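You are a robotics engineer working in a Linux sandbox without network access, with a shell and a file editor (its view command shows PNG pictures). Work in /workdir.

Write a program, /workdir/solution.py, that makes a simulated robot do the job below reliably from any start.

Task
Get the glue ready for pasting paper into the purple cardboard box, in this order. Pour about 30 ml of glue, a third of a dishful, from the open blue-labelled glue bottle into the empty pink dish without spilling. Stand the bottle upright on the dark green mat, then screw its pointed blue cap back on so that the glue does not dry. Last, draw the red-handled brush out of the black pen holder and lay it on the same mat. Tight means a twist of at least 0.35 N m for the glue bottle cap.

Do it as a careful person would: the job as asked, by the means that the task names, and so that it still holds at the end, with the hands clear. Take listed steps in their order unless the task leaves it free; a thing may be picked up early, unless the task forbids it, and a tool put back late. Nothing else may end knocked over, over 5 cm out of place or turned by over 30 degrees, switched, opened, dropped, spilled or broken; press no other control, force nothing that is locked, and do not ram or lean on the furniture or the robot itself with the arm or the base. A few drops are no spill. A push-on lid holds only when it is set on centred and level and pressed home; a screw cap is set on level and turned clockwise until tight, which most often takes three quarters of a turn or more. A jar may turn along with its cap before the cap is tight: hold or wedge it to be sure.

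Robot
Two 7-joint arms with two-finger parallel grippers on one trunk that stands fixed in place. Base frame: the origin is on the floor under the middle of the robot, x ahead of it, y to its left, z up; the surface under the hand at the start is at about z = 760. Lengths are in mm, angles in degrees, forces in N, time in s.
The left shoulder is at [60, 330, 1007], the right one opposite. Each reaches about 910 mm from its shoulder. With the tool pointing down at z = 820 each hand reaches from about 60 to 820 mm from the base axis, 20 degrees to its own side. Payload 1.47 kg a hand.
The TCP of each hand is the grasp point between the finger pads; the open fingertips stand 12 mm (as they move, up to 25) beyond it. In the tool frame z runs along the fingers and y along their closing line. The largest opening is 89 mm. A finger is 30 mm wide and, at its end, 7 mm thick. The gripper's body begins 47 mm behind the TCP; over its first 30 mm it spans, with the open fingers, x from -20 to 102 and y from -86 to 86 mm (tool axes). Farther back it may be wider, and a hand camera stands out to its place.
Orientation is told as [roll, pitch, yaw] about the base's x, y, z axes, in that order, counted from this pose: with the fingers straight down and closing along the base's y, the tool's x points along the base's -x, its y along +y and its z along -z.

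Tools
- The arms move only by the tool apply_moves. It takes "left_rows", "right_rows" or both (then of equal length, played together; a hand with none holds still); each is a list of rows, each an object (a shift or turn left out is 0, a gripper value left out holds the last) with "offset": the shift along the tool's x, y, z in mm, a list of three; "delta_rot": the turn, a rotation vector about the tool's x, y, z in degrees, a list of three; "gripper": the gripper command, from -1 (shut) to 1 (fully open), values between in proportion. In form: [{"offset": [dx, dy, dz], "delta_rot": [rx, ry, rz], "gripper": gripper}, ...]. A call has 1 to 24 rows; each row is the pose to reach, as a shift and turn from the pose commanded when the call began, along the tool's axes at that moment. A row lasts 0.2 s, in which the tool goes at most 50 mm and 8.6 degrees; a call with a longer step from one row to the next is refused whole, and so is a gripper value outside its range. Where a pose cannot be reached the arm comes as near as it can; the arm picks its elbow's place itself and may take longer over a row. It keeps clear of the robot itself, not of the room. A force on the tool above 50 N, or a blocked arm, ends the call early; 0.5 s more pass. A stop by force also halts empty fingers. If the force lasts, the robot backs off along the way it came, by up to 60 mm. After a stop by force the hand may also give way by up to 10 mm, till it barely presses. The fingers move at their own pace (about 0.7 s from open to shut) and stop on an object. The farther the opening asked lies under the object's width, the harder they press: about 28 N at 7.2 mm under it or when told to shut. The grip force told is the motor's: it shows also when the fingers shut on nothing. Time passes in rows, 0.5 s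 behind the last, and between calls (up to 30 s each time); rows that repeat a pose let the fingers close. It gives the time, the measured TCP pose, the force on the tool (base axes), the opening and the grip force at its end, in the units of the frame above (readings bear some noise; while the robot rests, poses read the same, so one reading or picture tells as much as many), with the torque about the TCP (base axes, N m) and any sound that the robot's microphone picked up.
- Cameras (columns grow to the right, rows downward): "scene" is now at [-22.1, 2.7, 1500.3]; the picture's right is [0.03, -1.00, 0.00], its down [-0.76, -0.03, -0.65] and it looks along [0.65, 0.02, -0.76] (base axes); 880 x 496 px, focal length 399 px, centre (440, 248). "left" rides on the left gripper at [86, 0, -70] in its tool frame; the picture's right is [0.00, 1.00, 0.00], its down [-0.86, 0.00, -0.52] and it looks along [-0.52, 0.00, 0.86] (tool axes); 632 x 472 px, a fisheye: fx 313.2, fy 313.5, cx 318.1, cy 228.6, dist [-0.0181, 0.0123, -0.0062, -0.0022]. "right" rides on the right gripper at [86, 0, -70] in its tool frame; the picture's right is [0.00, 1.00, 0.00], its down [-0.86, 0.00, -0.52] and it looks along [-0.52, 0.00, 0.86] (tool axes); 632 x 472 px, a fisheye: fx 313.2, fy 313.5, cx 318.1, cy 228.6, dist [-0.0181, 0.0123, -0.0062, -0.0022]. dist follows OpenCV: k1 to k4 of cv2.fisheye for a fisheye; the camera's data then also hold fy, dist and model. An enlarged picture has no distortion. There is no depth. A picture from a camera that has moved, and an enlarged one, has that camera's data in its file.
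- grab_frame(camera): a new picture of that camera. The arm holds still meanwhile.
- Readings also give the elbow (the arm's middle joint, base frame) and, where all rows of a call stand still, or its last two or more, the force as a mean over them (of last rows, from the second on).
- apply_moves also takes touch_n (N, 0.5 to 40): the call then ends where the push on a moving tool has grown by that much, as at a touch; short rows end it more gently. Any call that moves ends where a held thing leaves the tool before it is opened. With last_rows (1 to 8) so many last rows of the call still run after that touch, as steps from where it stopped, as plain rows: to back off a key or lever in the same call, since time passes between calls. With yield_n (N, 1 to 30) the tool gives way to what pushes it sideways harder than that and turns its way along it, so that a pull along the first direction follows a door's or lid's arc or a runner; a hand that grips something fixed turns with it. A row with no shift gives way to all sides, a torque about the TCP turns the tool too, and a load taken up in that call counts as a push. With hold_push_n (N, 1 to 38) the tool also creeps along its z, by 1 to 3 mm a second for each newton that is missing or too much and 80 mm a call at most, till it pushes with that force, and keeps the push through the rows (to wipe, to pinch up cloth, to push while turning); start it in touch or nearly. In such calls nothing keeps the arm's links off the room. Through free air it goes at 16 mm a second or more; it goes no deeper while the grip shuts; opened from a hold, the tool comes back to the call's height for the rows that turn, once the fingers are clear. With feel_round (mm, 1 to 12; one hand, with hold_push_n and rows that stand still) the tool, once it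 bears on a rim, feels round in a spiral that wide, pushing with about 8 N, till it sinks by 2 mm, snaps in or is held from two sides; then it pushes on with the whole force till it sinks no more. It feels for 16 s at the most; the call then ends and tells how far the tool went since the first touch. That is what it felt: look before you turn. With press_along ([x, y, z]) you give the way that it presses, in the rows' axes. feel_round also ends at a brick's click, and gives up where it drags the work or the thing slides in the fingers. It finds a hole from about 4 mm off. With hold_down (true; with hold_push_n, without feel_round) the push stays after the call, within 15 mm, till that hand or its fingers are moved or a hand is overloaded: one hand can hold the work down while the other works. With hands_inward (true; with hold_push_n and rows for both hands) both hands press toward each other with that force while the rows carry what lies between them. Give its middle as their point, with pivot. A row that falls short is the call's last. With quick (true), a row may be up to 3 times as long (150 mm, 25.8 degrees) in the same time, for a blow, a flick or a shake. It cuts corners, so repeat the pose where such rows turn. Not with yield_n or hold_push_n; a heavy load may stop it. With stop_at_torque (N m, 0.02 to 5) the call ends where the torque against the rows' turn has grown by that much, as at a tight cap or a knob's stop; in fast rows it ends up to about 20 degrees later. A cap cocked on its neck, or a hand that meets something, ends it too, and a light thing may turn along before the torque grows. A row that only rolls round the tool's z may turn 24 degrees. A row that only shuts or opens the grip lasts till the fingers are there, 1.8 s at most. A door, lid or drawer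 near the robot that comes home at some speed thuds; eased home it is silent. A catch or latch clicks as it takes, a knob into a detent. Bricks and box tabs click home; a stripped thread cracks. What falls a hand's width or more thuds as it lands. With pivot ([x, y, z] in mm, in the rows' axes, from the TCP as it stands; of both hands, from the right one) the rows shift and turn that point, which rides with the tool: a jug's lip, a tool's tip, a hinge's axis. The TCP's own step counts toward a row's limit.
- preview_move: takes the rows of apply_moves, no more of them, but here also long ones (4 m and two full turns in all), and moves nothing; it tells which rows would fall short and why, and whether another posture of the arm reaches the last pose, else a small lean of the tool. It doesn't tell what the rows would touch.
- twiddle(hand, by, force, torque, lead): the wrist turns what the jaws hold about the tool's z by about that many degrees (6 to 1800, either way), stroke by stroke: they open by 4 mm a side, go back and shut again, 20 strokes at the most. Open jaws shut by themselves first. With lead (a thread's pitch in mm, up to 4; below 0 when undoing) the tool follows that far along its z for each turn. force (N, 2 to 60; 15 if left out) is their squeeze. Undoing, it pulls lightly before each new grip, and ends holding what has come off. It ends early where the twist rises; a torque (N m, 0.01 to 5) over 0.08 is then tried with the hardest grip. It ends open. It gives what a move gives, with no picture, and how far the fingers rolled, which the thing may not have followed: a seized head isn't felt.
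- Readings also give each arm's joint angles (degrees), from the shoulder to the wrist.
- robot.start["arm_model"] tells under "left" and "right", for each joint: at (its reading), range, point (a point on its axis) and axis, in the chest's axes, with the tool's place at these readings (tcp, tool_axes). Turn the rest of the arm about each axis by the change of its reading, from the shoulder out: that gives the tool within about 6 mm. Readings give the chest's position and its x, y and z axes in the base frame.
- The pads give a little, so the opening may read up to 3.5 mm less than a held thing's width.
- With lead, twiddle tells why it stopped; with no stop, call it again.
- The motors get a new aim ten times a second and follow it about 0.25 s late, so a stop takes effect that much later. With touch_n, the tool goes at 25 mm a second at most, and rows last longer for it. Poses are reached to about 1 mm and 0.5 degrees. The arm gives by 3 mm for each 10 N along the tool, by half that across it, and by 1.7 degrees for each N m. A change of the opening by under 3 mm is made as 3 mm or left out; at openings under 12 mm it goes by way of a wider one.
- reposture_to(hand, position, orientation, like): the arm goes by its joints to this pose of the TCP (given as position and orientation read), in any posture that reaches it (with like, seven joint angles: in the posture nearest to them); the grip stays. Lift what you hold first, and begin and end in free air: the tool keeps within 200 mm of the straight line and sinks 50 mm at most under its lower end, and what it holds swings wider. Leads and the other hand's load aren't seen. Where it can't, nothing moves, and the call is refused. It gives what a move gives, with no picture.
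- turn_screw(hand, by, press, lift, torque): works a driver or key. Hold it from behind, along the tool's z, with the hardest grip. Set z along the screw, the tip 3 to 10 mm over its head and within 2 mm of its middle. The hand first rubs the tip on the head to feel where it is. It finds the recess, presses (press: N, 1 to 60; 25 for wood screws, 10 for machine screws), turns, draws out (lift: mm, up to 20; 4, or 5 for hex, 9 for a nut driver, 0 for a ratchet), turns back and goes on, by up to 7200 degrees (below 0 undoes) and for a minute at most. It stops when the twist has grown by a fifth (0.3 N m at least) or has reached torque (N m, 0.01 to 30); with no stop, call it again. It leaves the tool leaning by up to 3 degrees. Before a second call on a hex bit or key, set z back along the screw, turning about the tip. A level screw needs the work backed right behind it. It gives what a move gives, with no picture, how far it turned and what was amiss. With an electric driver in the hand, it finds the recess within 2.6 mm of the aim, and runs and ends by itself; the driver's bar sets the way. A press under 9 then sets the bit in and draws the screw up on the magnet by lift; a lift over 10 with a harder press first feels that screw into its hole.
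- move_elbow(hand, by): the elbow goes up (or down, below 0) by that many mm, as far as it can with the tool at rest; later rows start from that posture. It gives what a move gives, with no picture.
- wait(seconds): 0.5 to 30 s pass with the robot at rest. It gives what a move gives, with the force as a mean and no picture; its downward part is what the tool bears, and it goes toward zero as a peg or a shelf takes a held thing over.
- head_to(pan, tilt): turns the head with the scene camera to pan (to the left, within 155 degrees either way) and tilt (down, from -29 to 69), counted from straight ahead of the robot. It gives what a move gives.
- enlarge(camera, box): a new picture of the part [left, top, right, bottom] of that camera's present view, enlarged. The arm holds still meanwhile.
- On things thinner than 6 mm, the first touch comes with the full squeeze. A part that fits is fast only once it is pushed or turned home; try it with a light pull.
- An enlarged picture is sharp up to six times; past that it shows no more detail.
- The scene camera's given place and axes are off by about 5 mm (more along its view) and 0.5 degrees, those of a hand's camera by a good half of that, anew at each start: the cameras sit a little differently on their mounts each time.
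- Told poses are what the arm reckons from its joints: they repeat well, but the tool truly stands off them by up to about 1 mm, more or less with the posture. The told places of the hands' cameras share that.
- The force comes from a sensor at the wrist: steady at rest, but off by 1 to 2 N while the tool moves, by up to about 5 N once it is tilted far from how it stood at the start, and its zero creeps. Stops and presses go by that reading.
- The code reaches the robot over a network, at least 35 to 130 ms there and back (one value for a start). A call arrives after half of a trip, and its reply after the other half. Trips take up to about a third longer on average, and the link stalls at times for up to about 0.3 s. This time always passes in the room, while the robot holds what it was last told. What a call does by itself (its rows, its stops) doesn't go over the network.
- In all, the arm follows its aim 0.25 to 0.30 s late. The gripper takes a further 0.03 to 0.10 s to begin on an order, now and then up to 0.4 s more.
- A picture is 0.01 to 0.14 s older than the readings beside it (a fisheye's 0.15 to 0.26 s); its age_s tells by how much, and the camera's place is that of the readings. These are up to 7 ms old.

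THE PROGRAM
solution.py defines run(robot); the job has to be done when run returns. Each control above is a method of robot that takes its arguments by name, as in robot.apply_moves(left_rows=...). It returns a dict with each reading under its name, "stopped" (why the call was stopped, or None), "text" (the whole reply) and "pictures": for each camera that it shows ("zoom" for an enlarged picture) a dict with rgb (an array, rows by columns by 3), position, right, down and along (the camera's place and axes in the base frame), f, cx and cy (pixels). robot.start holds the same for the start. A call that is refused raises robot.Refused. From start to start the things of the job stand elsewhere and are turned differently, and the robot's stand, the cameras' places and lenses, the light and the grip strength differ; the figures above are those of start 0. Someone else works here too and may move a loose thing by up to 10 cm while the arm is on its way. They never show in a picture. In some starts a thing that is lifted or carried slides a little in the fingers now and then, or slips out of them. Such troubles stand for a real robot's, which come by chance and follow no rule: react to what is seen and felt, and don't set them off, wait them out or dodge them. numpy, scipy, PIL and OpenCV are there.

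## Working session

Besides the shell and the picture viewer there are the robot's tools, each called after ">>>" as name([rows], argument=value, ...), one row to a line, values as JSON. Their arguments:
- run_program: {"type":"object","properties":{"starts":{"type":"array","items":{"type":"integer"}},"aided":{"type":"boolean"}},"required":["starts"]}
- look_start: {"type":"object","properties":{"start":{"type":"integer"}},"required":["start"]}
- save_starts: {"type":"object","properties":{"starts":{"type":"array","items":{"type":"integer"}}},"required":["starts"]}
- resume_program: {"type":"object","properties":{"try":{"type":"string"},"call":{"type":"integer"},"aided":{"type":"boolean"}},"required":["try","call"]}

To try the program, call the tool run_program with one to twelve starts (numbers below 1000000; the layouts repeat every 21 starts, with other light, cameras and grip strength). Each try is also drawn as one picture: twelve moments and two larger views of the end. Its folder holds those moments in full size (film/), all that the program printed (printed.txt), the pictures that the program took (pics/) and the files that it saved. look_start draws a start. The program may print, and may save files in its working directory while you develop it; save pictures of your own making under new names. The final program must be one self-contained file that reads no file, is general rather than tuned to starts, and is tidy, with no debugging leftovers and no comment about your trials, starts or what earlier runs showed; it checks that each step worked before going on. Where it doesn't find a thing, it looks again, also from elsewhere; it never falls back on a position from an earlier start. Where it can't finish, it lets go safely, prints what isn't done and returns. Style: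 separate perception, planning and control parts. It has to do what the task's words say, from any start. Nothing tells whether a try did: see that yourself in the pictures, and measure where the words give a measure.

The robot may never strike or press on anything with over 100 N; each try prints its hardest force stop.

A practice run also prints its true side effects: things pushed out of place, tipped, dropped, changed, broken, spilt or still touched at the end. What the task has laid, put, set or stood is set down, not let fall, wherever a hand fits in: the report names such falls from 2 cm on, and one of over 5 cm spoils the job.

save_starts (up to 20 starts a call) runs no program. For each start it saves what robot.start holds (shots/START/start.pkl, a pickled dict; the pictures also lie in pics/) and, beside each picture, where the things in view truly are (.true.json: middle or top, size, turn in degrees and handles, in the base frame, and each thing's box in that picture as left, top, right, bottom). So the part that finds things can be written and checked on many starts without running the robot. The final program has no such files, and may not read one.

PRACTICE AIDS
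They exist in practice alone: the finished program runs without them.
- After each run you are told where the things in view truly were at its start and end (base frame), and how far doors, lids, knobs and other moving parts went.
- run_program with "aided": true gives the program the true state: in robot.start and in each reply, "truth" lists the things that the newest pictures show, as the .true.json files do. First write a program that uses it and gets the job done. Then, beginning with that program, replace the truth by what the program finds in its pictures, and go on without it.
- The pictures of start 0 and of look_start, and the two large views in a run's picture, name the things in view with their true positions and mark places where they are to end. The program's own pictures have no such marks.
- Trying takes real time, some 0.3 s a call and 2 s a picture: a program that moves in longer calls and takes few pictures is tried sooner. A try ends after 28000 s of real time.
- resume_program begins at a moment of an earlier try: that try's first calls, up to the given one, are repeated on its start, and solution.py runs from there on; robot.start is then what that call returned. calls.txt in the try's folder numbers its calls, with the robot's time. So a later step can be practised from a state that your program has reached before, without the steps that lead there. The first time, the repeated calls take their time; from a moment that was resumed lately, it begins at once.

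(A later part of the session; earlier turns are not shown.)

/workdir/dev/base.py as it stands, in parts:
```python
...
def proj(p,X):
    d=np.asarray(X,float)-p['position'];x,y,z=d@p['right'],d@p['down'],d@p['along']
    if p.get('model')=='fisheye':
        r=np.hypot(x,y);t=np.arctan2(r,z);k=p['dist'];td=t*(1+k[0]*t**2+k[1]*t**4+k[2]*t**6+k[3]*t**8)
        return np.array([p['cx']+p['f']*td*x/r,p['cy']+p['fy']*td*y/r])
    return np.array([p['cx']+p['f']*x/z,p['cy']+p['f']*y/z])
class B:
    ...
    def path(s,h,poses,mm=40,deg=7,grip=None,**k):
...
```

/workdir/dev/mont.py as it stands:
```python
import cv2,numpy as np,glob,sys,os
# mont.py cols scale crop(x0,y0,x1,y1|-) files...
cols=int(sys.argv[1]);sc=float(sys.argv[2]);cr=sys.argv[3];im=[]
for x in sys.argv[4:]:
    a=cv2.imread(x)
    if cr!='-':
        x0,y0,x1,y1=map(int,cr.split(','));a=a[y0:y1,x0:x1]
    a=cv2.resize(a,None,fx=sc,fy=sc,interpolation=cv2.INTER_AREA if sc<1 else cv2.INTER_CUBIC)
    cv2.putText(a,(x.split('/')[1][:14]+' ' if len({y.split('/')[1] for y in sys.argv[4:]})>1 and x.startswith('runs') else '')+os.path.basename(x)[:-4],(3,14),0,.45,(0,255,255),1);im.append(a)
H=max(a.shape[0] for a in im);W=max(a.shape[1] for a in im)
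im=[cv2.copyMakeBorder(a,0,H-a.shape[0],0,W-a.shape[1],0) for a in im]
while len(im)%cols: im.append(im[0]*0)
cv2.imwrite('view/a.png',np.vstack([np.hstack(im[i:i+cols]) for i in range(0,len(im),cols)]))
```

View /workdir/view/a.png

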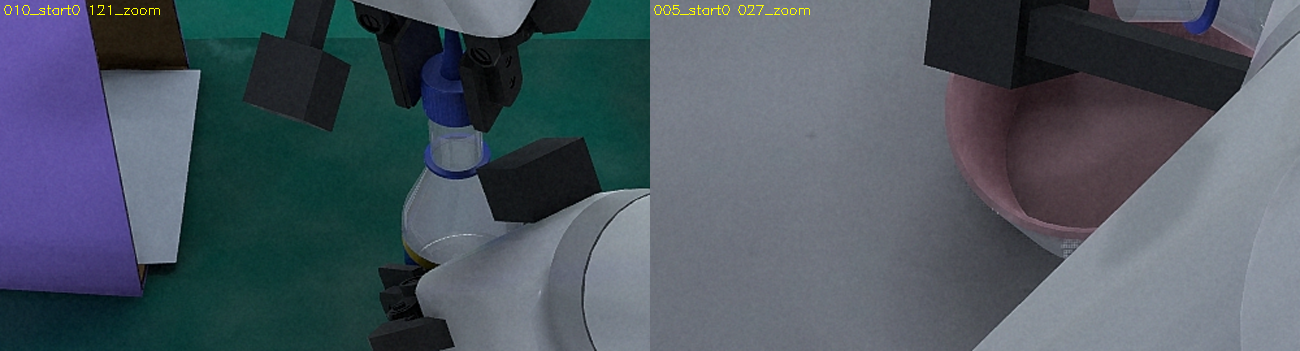

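```bash
cd /workdir && rm -rf ov && python3 - <<'E'
import glob,os
for s in range(21):
    d=glob.glob(f'runs/01[23]_start{s}')[0];f=sorted(glob.glob(d+'/pics/*.png'))[3:]
    os.makedirs(f'ov/{s}')
    for x,n in zip(f,['scene','bottle','dish','cap','brush']):
        for e in('.png','.json'): os.symlink('../../'+x[:-4]+e,f'ov/{s}/{n}{e}')
E
python3 dev/mont.py 3 1 180,60,700,440 ov/{0,2,3,8,10,7}/scene.png && echo ok
```

```text
ok
```

View /workdir/view/a.png

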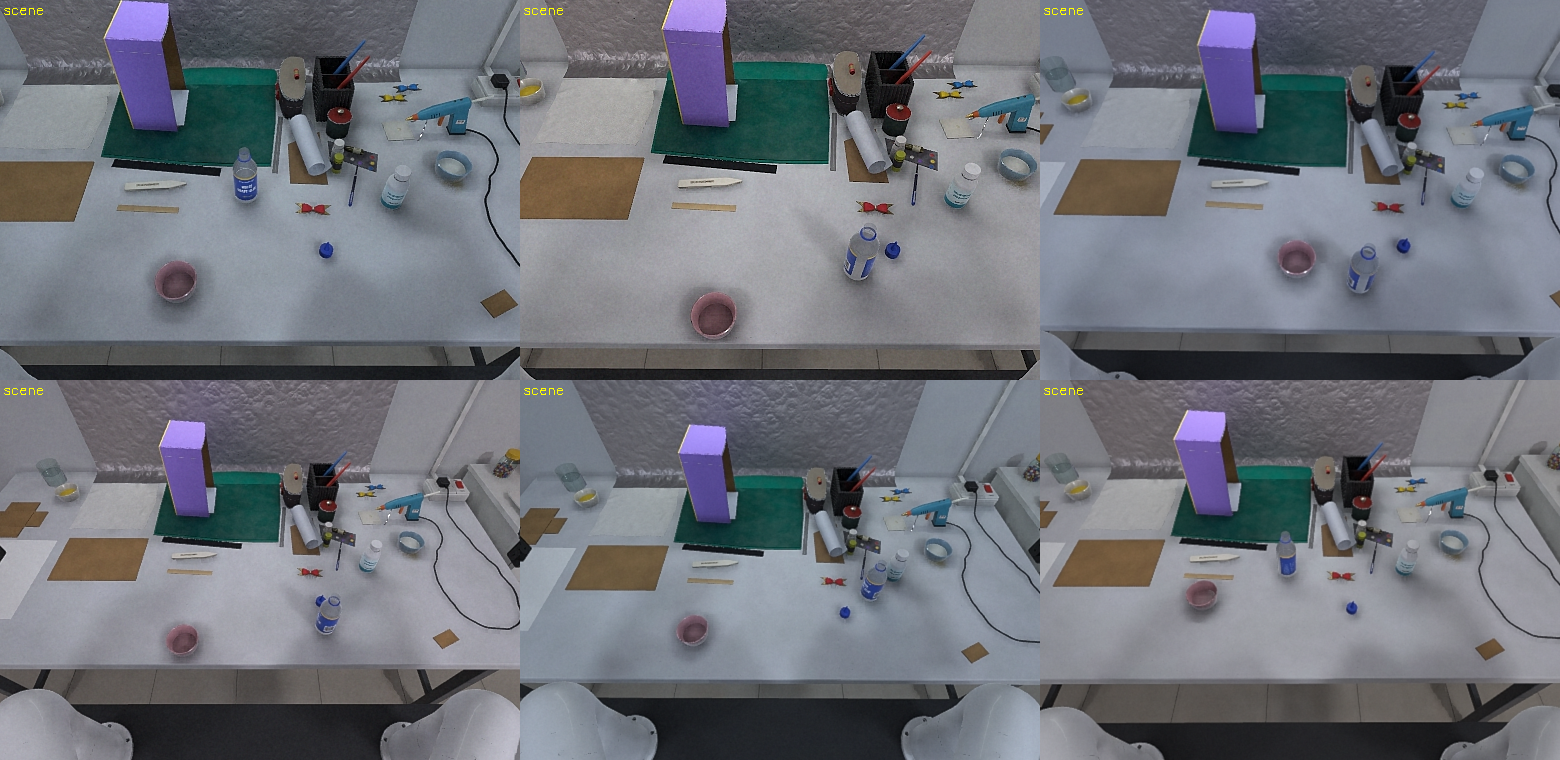

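```bash
cd /workdir && python3 dev/mont.py 7 0.44 190,0,690,496 ov/{0..20}/bottle.png && cp view/a.png view/b.png && python3 dev/mont.py 7 0.44 190,0,690,496 ov/{0..20}/brush.png; python3 -c "
import json
print([json.load(open(f'ov/{s}/scene.json'))['f'] for s in range(21)])
print([json.load(open(f'shots/{s}/pics/000_left.json'))['f'] for s in range(21)])
import numpy as np
for s in range(0,21,3): print({k:v for k,v in json.load(open(f'shots/{s}/pics/000_left.json')).items() if k in('position','along','cx','cy','dist')})"
```

```text
[398.6, 311.4, 411.7, 369.8, 311.4, 301.6, 381.6, 329.1, 299.0, 342.3, 297.6, 383.1, 337.5, 386.6, 347.5, 343.7, 390.3, 386.1, 356.3, 319.8, 412.1]
[313.2, 313.2, 313.2, 313.2, 313.2, 313.2, 313.2, 313.2, 313.2, 313.2, 313.2, 313.2, 313.2, 313.2, 313.2, 313.2, 313.2, 313.2, 313.2, 313.2, 313.2]
{'position': [275.2, 151.6, 1158.7], 'along': [0.5183, -0.0006, -0.8552], 'cx': 318.1, 'cy': 228.6, 'dist': [-0.0181, 0.0123, -0.0062, -0.0022]}
{'position': [231.0, 41.8, 1219.0], 'along': [0.5175, 0.0003, -0.8557], 'cx': 318.1, 'cy': 228.6, 'dist': [-0.0181, 0.0123, -0.0062, -0.0022]}
{'position': [300.4, 55.9, 1148.2], 'along': [0.5163, -0.0014, -0.8564], 'cx': 318.1, 'cy': 228.6, 'dist': [-0.0181, 0.0123, -0.0062, -0.0022]}
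{'position': [271.4, 158.1, 1219.3], 'along': [0.5187, -0.0025, -0.8549], 'cx': 318.1, 'cy': 228.6, 'dist': [-0.0181, 0.0123, -0.0062, -0.0022]}
{'position': [293.2, 96.9, 1154.5], 'along': [0.5174, -0.0006, -0.8557], 'cx': 318.1, 'cy': 228.6, 'dist': [-0.0181, 0.0123, -0.0062, -0.0022]}
{'position': [271.9, 157.6, 1209.5], 'along': [0.5176, -0.0038, -0.8556], 'cx': 318.1, 'cy': 228.6, 'dist': [-0.0181, 0.0123, -0.0062, -0.0022]}
{'position': [294.8, 89.3, 1130.0], 'along': [0.5182, 0.0, -0.8553], 'cx': 318.1, 'cy': 228.6, 'dist': [-0.0181, 0.0123, -0.0062, -0.0022]}
```

View /workdir/view/b.png

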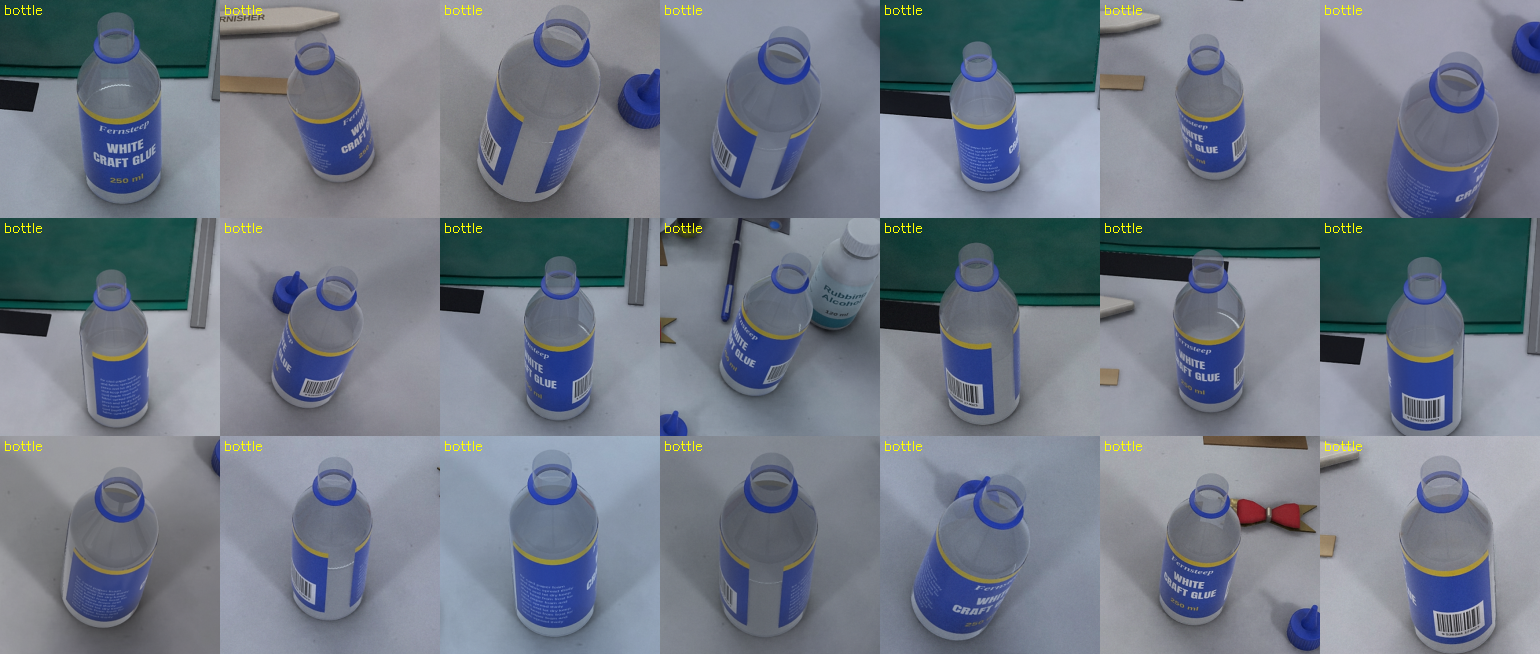

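View /workdir/view/a.png

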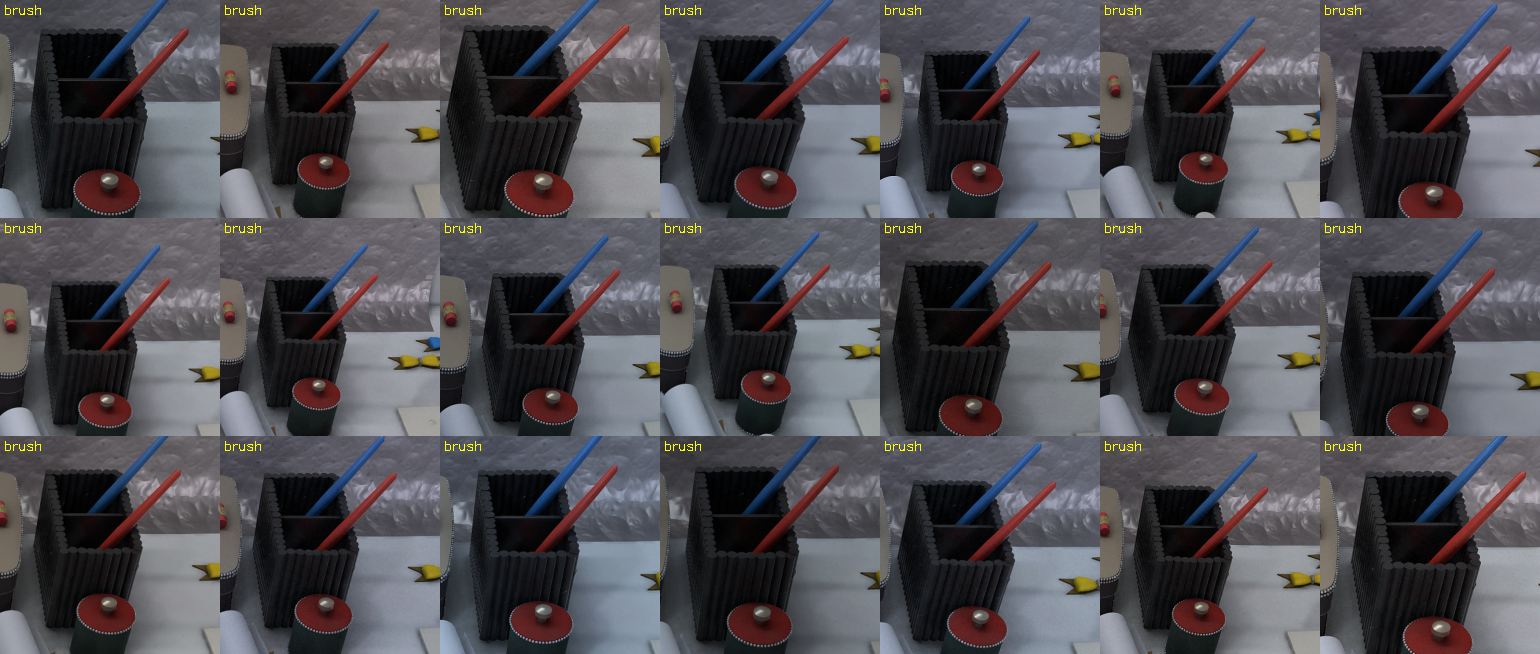

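```bash
cd /workdir
cat > dev/data.py <<'E'
import json,cv2,numpy as np,pickle,glob
def load(path):
    p=json.load(open(path.replace('.png','')+'.json'));p['rgb']=cv2.imread(path.replace('.png','')+'.png')[:,:,::-1].copy();return p
def truth(s):
    T={t['name']:t for c in ('scene','left','right') for t in json.load(open(f'shots/{s}/pics/000_{c}.true.json'))['things']}
    m=np.array(T['craft mat']['centre'])-[779,186,764]
    o={k:np.array(T[n]['centre'][:2]+[760.]) for k,n in (('bottle','glue bottle'),('dish','mixing dish'),('cap','glue bottle cap'))}
    o['shift']=m;o['alcohol']=np.array([510,-290,760.])+m;return o
def start(s): return pickle.load(open(f'shots/{s}/start.pkl','rb'))
E
cat > dev/col.py <<'E'
import sys;sys.path.insert(0,'dev')
from data import *;from base import proj
out={}
for s in range(21):
    T=truth(s);sc=load(f'ov/{s}/scene');rgb=sc['rgb'].reshape(-1,3).astype(float)
    br=rgb[rgb.sum(1)>np.median(rgb.sum(1))];g=np.median(br/br.mean(1,keepdims=True),0)
    lum=np.median(br)
    out.setdefault('cast',[]).append([np.log(g[0]/g[1]),np.log(g[2]/g[1]),lum])
    def samp(name,pic,X,w=2,pick=None):
        p=load(f'ov/{s}/{pic}');p={k:(np.array(v) if isinstance(v,list) else v) for k,v in p.items()};u,v=proj(p,X).astype(int)
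        a=cv2.GaussianBlur(p['rgb'].astype(np.float32),(0,0),1)[max(0,v-w):v+w+1,max(0,u-w):u+w+1].reshape(-1,3)/g+4
        f=np.c_[np.log(a[:,0]/a[:,1]),np.log(a[:,2]/a[:,1]),a.max(1)/lum]
        if pick is not None: k=f@pick;f=f[k>=np.percentile(k,95)]
        out.setdefault(name,[]).append(np.median(f,0))
    m=T['shift']
    samp('label','bottle',T['bottle']+[-26,0,50],50,[-1,1,0]);samp('cap','cap',T['cap']+[0,0,15],30,[-1,1,0]);samp('capmid','cap',T['cap']+[0,0,15],10)
    samp('dishfloor','dish',T['dish']+[0,0,5],10);samp('dishwall','dish',T['dish']+[0,0,5],150,[1,0,0])
    samp('mat','scene',m+[720,80,765]);samp('pad','scene',m+[985,80,762],1);samp('box','scene',m+[741,270,900]);samp('boxtop','scene',m+[800,270,1030])
    samp('brush','brush',m+[816,-240,909],50,[1,0,0]);samp('card','scene',m+[544,550,762]);samp('alcohol','scene',T['alcohol']+[-20,5,25],6,[-1,0,0])
    samp('table','scene',m+[600,-20,760],1);samp('table2','scene',m+[260,-350,760],2);samp('bow','scene',m+[489,-112,770],6,[1,0,0]);samp('gun','scene',m+[740,-520,830],20,[-1,0,0])
    samp('bluebrush','brush',m+[876,-240,909],60,[-1,1,0])
np.set_printoptions(precision=2,suppress=True)
for k,v in out.items(): v=np.array(v);print(f'{k:10}',np.min(v,0),np.median(v,0),np.max(v,0))
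E
python3 dev/col.py
```

```text
cast       [ -0.1    0.02 124.  ] [ -0.03   0.07 144.  ] [  0.02   0.12 160.  ]
label      [-0.5   0.59  0.81] [-0.35  0.71  0.92] [-0.2   0.8   1.07]
cap        [-0.66  0.7   0.64] [-0.55  1.03  0.82] [-0.21  1.12  1.01]
capmid     [-0.51  0.01  0.78] [-0.42  0.89  0.9 ] [0.01 0.99 1.15]
dishfloor  [0.16 0.01 0.62] [0.27 0.03 0.8 ] [0.36 0.06 0.97]
dishwall   [0.35 0.06 0.6 ] [0.36 0.07 0.68] [0.38 0.08 0.76]
mat        [-1.   -0.14  0.5 ] [-0.79 -0.12  0.53] [-0.73 -0.11  0.57]
pad        [-1.9  -0.19  0.54] [-1.59 -0.16  0.64] [-0.35 -0.07  0.72]
box        [0.19 0.58 0.96] [0.21 0.59 1.  ] [0.22 0.6  1.1 ]
boxtop     [0.16 0.42 1.53] [0.18 0.45 1.63] [0.2  0.49 1.74]
brush      [ 0.99 -0.17  0.8 ] [ 1.03 -0.14  0.9 ] [ 1.07 -0.11  1.01]
card       [ 0.24 -0.41  0.79] [ 0.24 -0.39  0.83] [ 0.25 -0.38  0.88]
alcohol    [-0.72  0.05  0.49] [-0.46  0.1   0.6 ] [-0.2   0.13  0.92]
table      [-0.17 -0.04  0.72] [-0.01 -0.01  1.13] [0.01 0.01 1.24]
table2     [-0.   -0.01  0.88] [0.   0.   0.94] [0.01 0.01 1.06]
bow        [1.01 0.05 0.9 ] [1.15 0.1  0.97] [1.23 0.14 1.09]
gun        [-0.76  0.16  0.75] [-0.72  0.17  0.79] [-0.69  0.18  0.82]
bluebrush  [-0.64  0.44  0.78] [-0.61  0.46  0.83] [-0.58  0.46  0.87]
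```

```bash
cd /workdir && mkdir -p parts && cat > parts/1_head.py <<'E'
"""Pour glue into the dish, stand and cap the bottle on the mat, and lay the brush beside it.

Lengths are in mm, angles in degrees, and poses are 4 x 4 matrices in the robot's base frame.
The file has four parts: geometry, perception, planning and control.
"""
import itertools
from collections import namedtuple

import cv2
import numpy as np
from scipy.spatial.transform import Rotation

TABLE = 760.0
MAT_TOP = 765.0
BOTTLE_HEIGHT = 148.0
BOTTLE_RADIUS = 26.0
NECK_RADIUS = 11.0
CAP_HEIGHT = 42.0
CAP_RADIUS = 14.0
DISH_HEIGHT = 35.0
DISH_RADIUS = 40.0
BRUSH_LENGTH = 198.0


class Trouble(Exception):
    """A step did not work out; the message says how."""


# ======================================================================== geometry

X, Y, Z = np.eye(3)
TOOL_DOWN = np.diag([-1.0, 1.0, -1.0, 1.0])


def unit(vector):
    vector = np.asarray(vector, float)
    return vector / np.linalg.norm(vector, axis=-1, keepdims=True)


def shift(offset):
    pose = np.eye(4)
    pose[:3, 3] = offset
    return pose


def turn(axis, degrees):
    pose = np.eye(4)
    pose[:3, :3] = Rotation.from_rotvec(unit(axis) * degrees, degrees=True).as_matrix()
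    return pose


def turn_about(point, axis, degrees):
    return shift(point) @ turn(axis, degrees) @ shift(-np.asarray(point))


def frame_along(origin, axis):
    """A pose at origin whose z is axis, reached from the upright by the shortest turn."""
    hinge = np.cross(Z, axis)
    if np.linalg.norm(hinge) < 1e-9:
        hinge = X
    return shift(origin) @ turn(hinge, angle_between(Z, axis))


def place(pose, points):
    """Points given in a pose's own frame, told in the outer frame."""
    return np.asarray(points) @ pose[:3, :3].T + pose[:3, 3]


def angle_between(a, b):
    return float(np.degrees(np.arccos(np.clip(unit(a) @ unit(b), -1, 1))))


def azimuth(vector):
    return float(np.degrees(np.arctan2(vector[1], vector[0])))


def apart(a, b):
    """Distance of two points as seen from above."""
    return float(np.hypot(a[0] - b[0], a[1] - b[1]))


def rotation_vector(pose):
    return Rotation.from_matrix(pose[..., :3, :3]).as_rotvec(degrees=True)


def pose_from_reading(position, orientation):
    pose = shift(position)
    pose[:3, :3] = Rotation.from_euler('xyz', orientation, degrees=True).as_matrix()
    return pose @ TOOL_DOWN


def orientation_reading(pose):
    return Rotation.from_matrix((pose @ TOOL_DOWN)[:3, :3]).as_euler('xyz', degrees=True).tolist()


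def between(start, end, count):
    """count poses from just after start up to end, straight and turning evenly."""
    parts = np.arange(1, count + 1)[:, None] / count
    spin = rotation_vector(end @ start.T)
    poses = np.tile(np.eye(4), (count, 1, 1))
    poses[:, :3, :3] = Rotation.from_rotvec(parts * spin, degrees=True).as_matrix() @ start[:3, :3]
    poses[:, :3, 3] = start[:3, 3] + parts * (end[:3, 3] - start[:3, 3])
    return poses


def subdivide(start, corners, step, step_angle):
    """The way from start through corners, in steps no longer than step and step_angle."""
    poses = []
    for corner in corners:
        length = np.linalg.norm(corner[:3, 3] - start[:3, 3])
        angle = np.linalg.norm(rotation_vector(turn_only(corner) @ turn_only(start).T))
        poses.extend(between(start, corner, int(max(length / step, angle / step_angle) + 0.999) or 1))
        start = corner
    return np.array(poses)


def turn_only(pose):
    return shift(-pose[:3, 3]) @ pose
E
sed -i 's/spin = rotation_vector(end @ start.T)/spin = rotation_vector(turn_only(end) @ turn_only(start).T)/' parts/1_head.py
cat > parts/2_perception.py <<'E'


# ====================================================================== perception

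# Colours as ranges of log(red / green) and log(blue / green), after white balance.
COLOURS = {
    'blue': ((-2.0, 0.02), (0.36, 3.0)),
    'pink': ((0.15, 0.60), (-0.10, 0.22)),
    'red': ((0.55, 3.0), (-0.60, 0.40)),
    'green': ((-1.25, -0.42), (-0.40, -0.03)),
    'purple': ((0.08, 0.45), (0.30, 1.0)),
    'teal': ((-1.2, -0.22), (0.02, 0.24)),
}

# Round things as stacked cones (height, radius, height, radius, part). Parts above 0 bear
# the thing's colour, part 0 may or may not, and part -1 does not.
Shape = namedtuple('Shape', 'name colour cones middle size')
BOTTLE = Shape('glue bottle', 'blue', (
    (0, 25, 11, 26, -1), (12, 26, 87, 26, 1), (88, 26, 99, 25.5, -1), (99, 25.5, 126, 11.5, -1),
    (128, 14, 131, 14, 2), (131, 10.5, 148, 10.5, 0)), 50, 52)
CAP = Shape('cap', 'blue', (
    (0, 14, 17, 14, 1), (17, 12, 20, 5, 1), (20, 4.5, 42, 2, 2)), 14, 28)
DISH = Shape('dish', 'pink', (
    (0, 30, 33, 39, -1), (34, 39.5, 35, 39.5, 1), (35.1, 27, 35.2, 27, 0)), 35, 80)
BYSTANDER = Shape('small bottle', 'teal', (
    (6, 23, 34, 23, 1), (36, 23, 80, 23, -1), (80, 23, 110, 15, -1)), 20, 46)

CIRCLE = np.array([[np.cos(a), np.sin(a), 0] for a in np.linspace(0, 2 * np.pi, 24, endpoint=False)])
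Sighting = namedtuple('Sighting', 'pose score')


def colour_gains(picture):
    """Channel gains that make a picture of the mostly grey room neutral."""
    rgb = picture['rgb'][::4, ::4].reshape(-1, 3).astype(float) + 1
    bright = rgb[rgb.sum(1) > np.median(rgb.sum(1))]
    return 1 / np.median(bright / bright.mean(1, keepdims=True), axis=0)


class View:
    """One picture with the camera that took it."""

    def __init__(self, picture, gains):
        self.origin = np.array(picture['position'], float)
        self.axes = np.array([picture['right'], picture['down'], picture['along']], float)
        self.focal = np.array([picture['f'], picture.get('fy', picture['f'])], float)
        self.centre = np.array([picture['cx'], picture['cy']], float)
        self.fisheye = picture['dist'] if picture.get('model') == 'fisheye' else None
        self.rgb = cv2.GaussianBlur(picture['rgb'].astype(np.float32), (0, 0), 0.7) * np.float32(gains)
        self.size = np.array(self.rgb.shape[1::-1])
        logs = np.log(self.rgb + 4)
        self.redness = logs[..., 0] - logs[..., 1]
        self.blueness = logs[..., 2] - logs[..., 1]
        self._paints = {}

    def paint(self, colour):
        """How much each pixel has the colour, from 0 to 1."""
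        if colour not in self._paints:
            inside = [np.minimum(value - low, high - value)
                      for value, (low, high) in zip((self.redness, self.blueness), COLOURS[colour])]
            lit = np.clip((self.rgb.max(2) - 18) / 10, 0, 1)
            self._paints[colour] = np.clip(0.5 + np.minimum(*inside) / 0.1, 0, 1) * lit
        return self._paints[colour]

    def _bent(self, angle):
        return angle * (1 + sum(k * angle ** (2 * i + 2) for i, k in enumerate(self.fisheye)))

    def project(self, points):
        local = (np.asarray(points, float) - self.origin) @ self.axes.T
        if self.fisheye is None:
            flat = local[..., :2] / np.maximum(local[..., 2:], 1.0)
        else:
            radius = np.linalg.norm(local[..., :2], axis=-1, keepdims=True) + 1e-9
            angle = np.minimum(np.arctan2(radius, local[..., 2:]), 1.4)
            flat = local[..., :2] / radius * self._bent(angle)
        return flat * self.focal + self.centre - 0.5

    def rays(self, pixels):
        flat = (np.asarray(pixels, float) + 0.5 - self.centre) / self.focal
        if self.fisheye is not None:
            radius = np.linalg.norm(flat, axis=-1, keepdims=True) + 1e-9
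            angle = radius
            for _ in range(6):
                angle = angle * radius / self._bent(angle)
            flat = flat / radius * np.tan(np.minimum(angle, 1.5))
        return unit(np.concatenate([flat, np.ones_like(flat[..., :1])], axis=-1) @ self.axes)

    def at_height(self, pixels, height):
        """Where the pixels' rays come down to a height."""
        rays = self.rays(pixels)
        reach = (height - self.origin[2]) / np.minimum(rays[..., 2:], -1e-3)
        return self.origin + reach * rays

    def scale(self, point):
        """Pixels per mm at a point."""
        return self.focal[0] / np.linalg.norm(np.asarray(point) - self.origin)

    def shows(self, point, margin=0):
        pixel = self.project(point)
        return bool(np.all(pixel >= margin) and np.all(pixel < self.size - margin))

    def box_round(self, point, radius):
        """A square round a point, inside the picture, for an enlargement."""
        half = min(radius * self.scale(point), self.size[1] / 2 - 1)
        middle = np.clip(self.project(point), half, self.size - half - 1)
        return [*(middle - half).tolist(), *(middle + half).tolist()]

    def patches(self, colour, least=6):
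        """The pixels of each connected patch of a colour, largest first."""
        mask = cv2.morphologyEx(np.uint8(self.paint(colour) > 0.5), cv2.MORPH_CLOSE, np.ones((3, 3)))
        _, labels, stats, _ = cv2.connectedComponentsWithStats(mask)
        areas = stats[1:, cv2.CC_STAT_AREA]
        return [np.argwhere(labels == i + 1)[:, ::-1] for i in np.argsort(-areas)[:25] if areas[i] >= least]


def likeness(view, shape, pose):
    """How well the shape, drawn at a pose, covers its colour and no more: 1 at best."""
    cones = np.array(shape.cones, float)
    ends = cones[:, :4].reshape(-1, 2, 2, 1, 1)
    outlines = view.project(place(pose, ends[:, :, 0] * Z + ends[:, :, 1] * CIRCLE)).reshape(len(cones), -1, 2)
    border = max(2.5, 5 * view.scale(pose[:3, 3]))
    low = np.clip(outlines.min((0, 1)) - border, 0, view.size).astype(int)
    high = np.clip(outlines.max((0, 1)) + border + 2, 0, view.size).astype(int)
    if np.any(high - low < 3):
        return -1.0
    fine = max(1, int(160 / max(high - low)))
    paint = view.paint(shape.colour)[low[1]:high[1], low[0]:high[0]]
    paint = cv2.resize(paint, None, fx=fine, fy=fine)
    hulls = [cv2.convexHull(np.int32(((outline - low + 0.5) * fine - 0.5) * 16)) for outline in outlines]
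    canvas = np.zeros(paint.shape, np.int8)
    cv2.polylines(canvas, hulls, True, -1, int(2 * border * fine), shift=4)
    eye = (view.origin - pose[:3, 3]) @ pose[:3, 2]
    for i in np.argsort(-np.abs(cones[:, [0, 2]].mean(1) - eye)):
        cv2.fillConvexPoly(canvas, hulls[i], int(cones[i, 4]), shift=4)

    def share(part):
        pixels = paint[canvas == part]
        return float(pixels.mean()) if pixels.size > 5 else 0.0

    return np.mean([share(part) for part in set(cones[:, 4]) if part > 0]) - 1.5 * share(-1)


def climb(score, count, step, finest):
    """The count parameters, starting from zero, at which score is highest; a pattern search."""
    best = np.zeros(count)
    top = score(best)
    moves = [s * e for e in np.eye(count) for s in (1, -1)]
    moves += [s * a + t * b for a, b in itertools.combinations(np.eye(count), 2) for s in (1, -1) for t in (1, -1)]
    for _ in range(60):
        values = [score(best + step * move) for move in moves]
        if max(values) > top + 1e-4:
            best, top = best + step * moves[int(np.argmax(values))], max(values)
        elif step > finest:
            step /= 2
        else:
            break
    return best, top


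def fit_standing(view, shape, foot, step=8.0):
    """The best fit of an upright thing near foot, at foot's height."""
    def posed(offset):
        return shift(foot + np.append(offset, 0))

    offset, score = climb(lambda offset: likeness(view, shape, posed(offset)), 2, step,
                          0.3 / view.scale(foot))
    return Sighting(posed(offset), score)


def within_reach(point):
    return 170 < point[0] < 960 and abs(point[1]) < 560


def find_standing(view, shape, ground=TABLE, near=None, within=150.0, least=0.45):
    """The foot of an upright thing in a picture, or None."""
    best = Sighting(None, least)
    for patch in view.patches(shape.colour):
        seed = view.at_height(patch.mean(0), ground + shape.middle)
        area = len(patch) / view.scale(seed) ** 2 / shape.size ** 2
        if not within_reach(seed) or not 0.08 < area < 8 or (near is not None and apart(seed, near) > within):
            continue
        seed[2] = ground
        sighting = fit_standing(view, shape, seed, shape.size / 4)
        if sighting.score > best.score:
            best = sighting
    return None if best.pose is None else best.pose[:3, 3]
E
cat > dev/t1.py <<'E'
import sys,time;sys.path.insert(0,'dev')
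from data import *
exec(open('parts/1_head.py').read()+open('parts/2_perception.py').read())
np.set_printoptions(precision=1,suppress=True,linewidth=200)
for s in range(21):
    T=truth(s);sc=load(f'ov/{s}/scene');g=colour_gains(sc);v=View(sc,g);line=f'{s:2}';t=time.time()
    for k,sh in (('bottle',BOTTLE),('cap',CAP),('dish',DISH),('alcohol',BYSTANDER)):
        r=[]
        for patch in v.patches(sh.colour):
            seed=v.at_height(patch.mean(0),760+sh.middle);area=len(patch)/v.scale(seed)**2/sh.size**2
            if not within_reach(seed) or not .08<area<8: continue
            seed[2]=760;f=fit_standing(v,sh,seed,sh.size/4);r.append((f.score,f.pose[:2,3]-T[k][:2]))
        good=[x for x in r if np.linalg.norm(x[1])<25];bad=[x[0] for x in r if np.linalg.norm(x[1])>=25]
        line+=f' | {k[:3]} '+(('%.2f '%max(good,key=lambda x:x[0])[0]+str(max(good,key=lambda x:x[0])[1])) if good else 'NONE')+' bad %.2f'%max(bad+[0])
        if k!='alcohol' and good:
            z=View(load(f'ov/{s}/{k}'),g);f=fit_standing(z,sh,T[k]+np.append(max(good,key=lambda x:x[0])[1],0),2);line+=' z%.2f '%f.score+str(f.pose[:2,3]-T[k][:2])
    print(line,'%.1fs'%(time.time()-t))
E
python3 dev/t1.py
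```

```text
 0 | bot 0.37 [ 3.8 -6.3] bad 0.16 z0.74 [ 3.7 -5.9] | cap 0.86 [ 1.7 -5.9] bad 0.32 z0.97 [ 2.6 -6.1] | dis 0.84 [ 1.5 -6.7] bad 0.31 z0.89 [ 2.2 -6.6] | alc 0.40 [-3.4 -2.6] bad 0.66 1.1s
 1 | bot 0.34 [6.3 2.2] bad 0.14 z0.78 [5.6 2.3] | cap 0.82 [ 1.6 -0.9] bad 0.32 z0.98 [ 3.1 -1.5] | dis 0.80 [3.2 0. ] bad 0.43 z0.79 [2.7 0.2] | alc 0.34 [-3.1  1.7] bad 0.71 1.0s
 2 | bot 0.48 [7.6 2.1] bad 0.16 z0.61 [6.5 2.4] | cap 0.89 [5.2 3.9] bad 0.55 z0.97 [5.7 3.3] | dis 0.74 [6.4 5.8] bad 0.33 z0.73 [6.7 6.3] | alc 0.43 [1.6 4.9] bad 0.44 1.0s
 3 | bot 0.36 [ 2.5 -0.1] bad 0.14 z0.60 [ 1.4 -0.2] | cap 0.83 [-1.2  1.2] bad 0.53 z0.97 [0.3 0.3] | dis 0.81 [2.7 0.5] bad 0.40 z0.84 [3.3 1. ] | alc 0.39 [-5.1  2.5] bad 0.51 0.8s
 4 | bot 0.38 [-3.8  4.4] bad 0.16 z0.81 [-4.6  4.8] | cap 0.85 [-4.9  3.7] bad 0.14 z0.97 [-3.3  3.2] | dis 0.81 [-6.6  2.4] bad 0.39 z0.84 [-5.9  2.5] | alc 0.43 [-6.7  6.7] bad 0.71 0.8s
 5 | bot 0.24 [ 4.9 -0. ] bad 0.13 z0.72 [ 5.4 -0.3] | cap 0.78 [ 3.  -1.2] bad 0.40 z0.97 [ 4.5 -2. ] | dis 0.79 [ 1.9 -0.4] bad 0.47 z0.78 [ 2.8 -0.5] | alc 0.36 [-2.  -0.8] bad 0.71 0.6s
 6 | bot 0.56 [-14.2  -6.2] bad 0.15 z0.75 [-14.8  -5.7] | cap 0.84 [-17.2  -7.1] bad 0.38 z0.96 [-16.   -7.4] | dis 0.83 [-18.4  -7.5] bad 0.34 z0.89 [-17.7  -7.4] | alc 0.38 [-20.3  -4.4] bad 0.41 0.7s
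 7 | bot 0.31 [-19.2  -7. ] bad 0.13 z0.75 [-18.8  -4.1] | cap 0.81 [-19.6  -2.3] bad 0.22 z0.96 [-17.8  -2.7] | dis 0.77 [-21.7  -7.1] bad 0.43 z0.79 [-20.   -6.9] | alc NONE bad 0.71 0.6s
 8 | bot 0.28 [-5.1  4.9] bad 0.10 z0.67 [-5.   6.8] | cap 0.69 [-7.9  9.6] bad 0.51 z0.83 [-6.   8.2] | dis 0.80 [-6.3  7.3] bad 0.42 z0.85 [-6.1  7.3] | alc 0.34 [-12.7  15.1] bad 0.71 0.6s
 9 | bot 0.37 [-7.6 -6. ] bad 0.14 z0.72 [-7.5 -6.8] | cap 0.84 [-8.8 -5.4] bad 0.28 z0.96 [-8.  -5.6] | dis 0.79 [-8.7 -8.7] bad 0.33 z0.84 [-8.4 -9.2] | alc 0.41 [-14.8  -2. ] bad 0.72 0.6s
10 | bot 0.25 [ 4.9 -4. ] bad 0.14 z0.73 [ 5.9 -2.6] | cap 0.83 [ 3.5 -0.6] bad 0.34 z0.97 [ 4.7 -0.9] | dis 0.81 [6.3 0.7] bad 0.43 z0.85 [6.2 0.3] | alc 0.24 [-0.5 -0.1] bad 0.70 0.6s
11 | bot 0.26 [-2.5  5.5] bad 0.15 z0.59 [-3.   5.9] | cap 0.85 [-4. 11.] bad 0.42 z0.95 [-2.8 10.4] | dis 0.84 [-2.6  8.2] bad 0.08 z0.93 [-2.3  8.1] | alc 0.39 [-11.1  16.3] bad 0.64 0.7s
12 | bot 0.31 [-0.2  2.9] bad 0.14 z0.75 [-0.8  0.4] | cap 0.83 [-1.4 -0.5] bad 0.21 z0.97 [-0.8 -0.8] | dis 0.83 [-2.9 -0.7] bad 0.43 z0.87 [-2.7 -0.7] | alc 0.41 [-5.9  3.6] bad 0.35 0.6s
13 | bot 0.26 [-16.2   1.6] bad 0.14 z0.65 [-16.6   3.1] | cap 0.84 [-16.2   5.8] bad 0.35 z0.95 [-14.8   5.3] | dis 0.83 [-14.6   4.6] bad 0.30 z0.93 [-13.6   4.4] | alc 0.41 [-21.5  11.4] bad 0.72 0.6s
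14 | bot 0.53 [ 2.7 -0.8] bad 0.14 z0.78 [ 1.9 -0.4] | cap 0.83 [ 1.8 -1.2] bad 0.45 z0.97 [ 2.8 -1.5] | dis 0.76 [2.2 1. ] bad 0.42 z0.75 [2.7 0.7] | alc 0.37 [-0.  -0.2] bad 0.32 0.6s
15 | bot 0.22 [ 8.7 -1.5] bad 0.15 z0.59 [ 8.  -1.2] | cap 0.84 [ 6.5 -0.4] bad 0.51 z0.97 [ 7.2 -0.8] | dis 0.80 [ 7.5 -2.3] bad 0.34 z0.83 [ 7.7 -2.3] | alc 0.36 [0.1 2.4] bad 0.64 0.7s
16 | bot 0.60 [ 5.  -1.8] bad 0.14 z0.80 [ 4.9 -1.8] | cap 0.85 [ 3.5 -2. ] bad 0.21 z0.97 [ 4.4 -2.2] | dis 0.82 [ 2.3 -3.1] bad 0.36 z0.88 [ 2.8 -2.8] | alc 0.40 [-1.7  0.8] bad 0.72 0.7s
17 | bot 0.41 [4.9 0.6] bad 0.15 z0.61 [3.8 1.2] | cap 0.85 [2.2 0.6] bad 0.58 z0.98 [3.4 0.3] | dis 0.71 [2.2 2.9] bad 0.32 z0.68 [2.1 2.3] | alc 0.40 [-4.7  3.8] bad 0.66 0.8s
18 | bot 0.53 [-3.2  8.1] bad 0.11 z0.73 [-4.1  8.3] | cap 0.30 [-2.3 13.1] bad 0.38 z0.42 [-3.9 10.8] | dis 0.80 [-0.7  9.2] bad 0.43 z0.81 [-0.9  8.9] | alc 0.38 [-15.1  14.7] bad 0.55 0.8s
19 | bot 0.37 [-0.6  5.5] bad 0.15 z0.72 [-0.6  5.5] | cap 0.85 [-2.7  8.6] bad 0.38 z0.96 [-2.2  8.1] | dis 0.84 [2.3 7.2] bad 0.34 z0.88 [2.7 7.3] | alc 0.41 [-8.  10.3] bad 0.71 0.6s
20 | bot 0.45 [ -3.1 -10.5] bad 0.16 z0.69 [ -3.2 -10.4] | cap 0.87 [-7.5 -9.4] bad 0.38 z0.97 [-6.6 -9.9] | dis 0.82 [-4.8 -9.2] bad 0.29 z0.89 [-4.6 -9.6] | alc 0.43 [-11.9  -9.7] bad 0.39 0.6s
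```

```bash
cd /workdir && cat > dev/t2.py <<'E'
import sys,time;sys.path.insert(0,'dev')
from data import *
exec(open('parts/1_head.py').read()+open('parts/2_perception.py').read())
ims=[]
for s,c in ((0,'shots/0/pics/000_left'),(0,'shots/0/pics/000_right'),(0,'ov/0/scene')):
    p=load(c);v=View(p,colour_gains(p))
    gx,gy=np.mgrid[1050:550:-1,450:-350:-1];uv=v.project(np.dstack([gx,gy,gx*0+765])).astype(np.float32)
    a=cv2.remap(np.clip(v.rgb*1.5,0,255),uv[...,0],uv[...,1],cv2.INTER_LINEAR)[...,::-1].astype(np.uint8).copy()
    m=cv2.remap(v.paint('green'),uv[...,0],uv[...,1],cv2.INTER_LINEAR)
    cv2.rectangle(a,(450-410,1050-932),(450+37,1050-626),(0,255,255),1)
    ims.append(np.vstack([a,cv2.cvtColor(np.uint8(m*255),cv2.COLOR_GRAY2BGR)[::2,::2].repeat(2,1)]))
cv2.imwrite('view/a.png',cv2.resize(np.hstack(ims),None,fx=.65,fy=.65,interpolation=cv2.INTER_AREA))
E
python3 dev/t2.py
```

```text
(no output)
```

View /workdir/view/a.png

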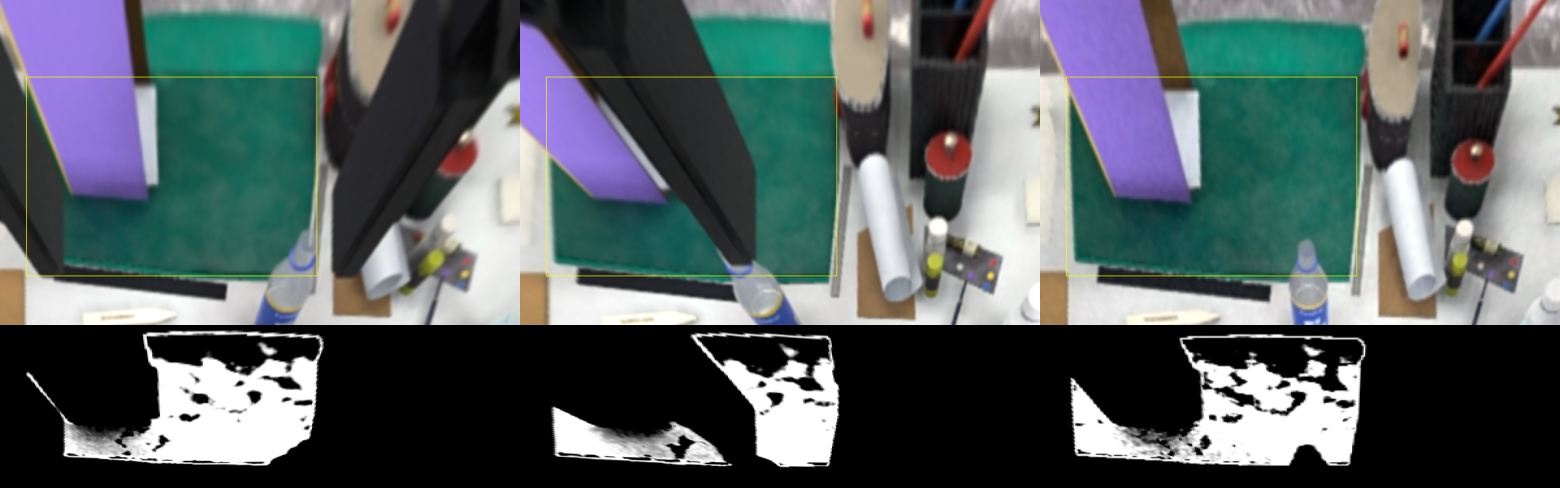

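```bash
cd /workdir && cat > dev/t3.py <<'E'
import sys,time;sys.path.insert(0,'dev')
from data import *
exec(open('parts/1_head.py').read()+open('parts/2_perception.py').read())
np.set_printoptions(precision=1,suppress=True,linewidth=200)
def aim(point,heading,lean,roll=0): return shift(point)@turn(Z,heading)@turn(Y,-lean)@TOOL_DOWN@turn(Z,roll)
def cam(tool):
    R=tool[:3,:3];return View(dict(position=place(tool,[86,0,-70]),right=R@[0,1,0],down=R@unit([-.856,0,-.517]),along=R@unit([-.517,0,.856]),f=313.2,fy=313.5,cx=318.1,cy=228.6,model='fisheye',dist=[-0.0181,0.0123,-0.0062,-0.0022],rgb=np.zeros((472,632,3))),[1,1,1])
PZ=[0,96,108,115,121,127,127.1,131,131.1,148];PR=[26,26,22.5,19,15,11.5,14,14,11,11]
for lean,h in((65,72),(70,72),(75,72)):
  grip=aim([-3,0,h],0,lean,180);res=[]
  for tilt in(40,50,60):
    for sg in(30,45,60):
      best=None
      for z in range(870,960,15):
        for dx in range(-60,41,10):
          for dy in range(-50,51,10):
            B=shift([dx,dy,z])@turn(Y,tilt)@shift([-11,0,-148])@turn(Z,sg)
            if z-148*np.cos(np.radians(tilt))-15*np.sin(np.radians(tilt))<795: continue
            tool=B@grip;o=place(tool,[86,0,-70]);rim=CIRCLE*40+[0,0,795]
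            loc=(rim-o)@tool[:3,:3]@np.array([[0,1,0],[-.856,0,-.517],[-.517,0,.856]]).T
            r=np.hypot(loc[:,0],loc[:,1]);uv=loc[:,:2]/r[:,None]*np.arctan2(r,loc[:,2])[:,None]*311+[318,228]
            m=min(uv.min(),(np.array([632,472])-uv).min())
            P=place(np.linalg.inv(B),(o+(rim-o)[:,None]*np.linspace(.05,1,30)[:,None]).reshape(-1,3))
            d=np.hypot(np.maximum(np.hypot(P[:,0],P[:,1])-np.interp(P[:,2],PZ,PR),0),np.maximum(P[:,2]-148,0))/np.linalg.norm(place(B,P)-o,axis=1)*313
            s=min(m,d.min())
            if s>22:
                view=angle_between(o-[0,0,770],Z);c=np.hypot(dx,dy)+view
                if best is None or c<best[0]: best=(round(c),dx,dy,z,round(view),o,round(m),round(d.min()))
      print(lean,tilt,sg,best)
E
python3 dev/t3.py
```

```text
65 40 30 (59, 0, 50, 945, 9, array([ -8.1,  35. , 993. ]), 100, 23)
65 40 45 (26, -10, 20, 945, 4, array([-14.5,  -1.3, 989.9]), 93, 23)
65 40 60 (17, -10, 0, 945, 7, array([ -9.7, -26.1, 985.9]), 81, 29)
65 50 30 (42, -20, 30, 945, 6, array([-19.7,  15. , 993.7]), 84, 27)
65 50 45 (18, -10, 10, 945, 3, array([ -6.6, -11.3, 990. ]), 82, 30)
65 50 60 (7, 0, 0, 945, 7, array([  7.4, -26.1, 985.2]), 61, 51)
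65 60 30 (15, -10, 10, 945, 1, array([ -1.2,  -5. , 992.9]), 46, 24)
65 60 45 (6, 0, 0, 945, 6, array([ 11.2, -21.3, 988.7]), 80, 38)
65 60 60 (8, 0, 0, 945, 8, array([ 14.3, -26.1, 983.3]), 31, 78)
70 40 30 (55, -20, 40, 945, 10, array([-36.1,  20.3, 996. ]), 105, 25)
70 40 45 (37, -20, 20, 945, 8, array([-31.3,  -7.8, 992. ]), 88, 33)
70 40 60 (20, -10, 0, 945, 10, array([-15. , -34.1, 986.7]), 84, 25)
70 50 30 (45, 0, 40, 945, 5, array([ -7. ,  20.3, 998. ]), 100, 29)
70 50 45 (15, 0, 10, 945, 5, array([ -2.9, -17.8, 993.2]), 95, 28)
70 50 60 (9, 0, 0, 945, 9, array([  2.3, -34.1, 987. ]), 65, 50)
70 60 30 (33, 0, 30, 945, 3, array([  2.4,  10.3, 998.4]), 86, 25)
70 60 45 (7, 0, 0, 945, 7, array([  5.5, -27.8, 993. ]), 87, 35)
70 60 60 (9, 0, 0, 945, 9, array([  9.6, -34.1, 985.9]), 38, 83)
75 40 30 (64, -30, 40, 945, 14, array([-54.3,  15.8, 998.3]), 104, 33)
75 40 45 (39, -10, 30, 945, 7, array([-28.4,  -4.2, 993.3]), 86, 24)
75 40 60 (24, -10, 10, 945, 10, array([-20.8, -31.9, 986.9]), 75, 29)
75 50 30 (45, -20, 30, 945, 9, array([ -34.7,    5.8, 1001.7]), 108, 29)
75 50 45 (17, 0, 10, 945, 7, array([ -9.8, -24.2, 995.8]), 99, 27)
75 50 60 (11, 0, 0, 945, 11, array([ -3.3, -41.9, 988.1]), 69, 44)
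75 60 30 (32, 0, 30, 945, 2, array([  -4.6,    5.8, 1003.4]), 100, 31)
75 60 45 (9, 0, 0, 945, 9, array([ -0.8, -34.2, 996.7]), 93, 41)
75 60 60 (11, 0, 0, 945, 11, array([  4.2, -41.9, 988.1]), 44, 83)
```

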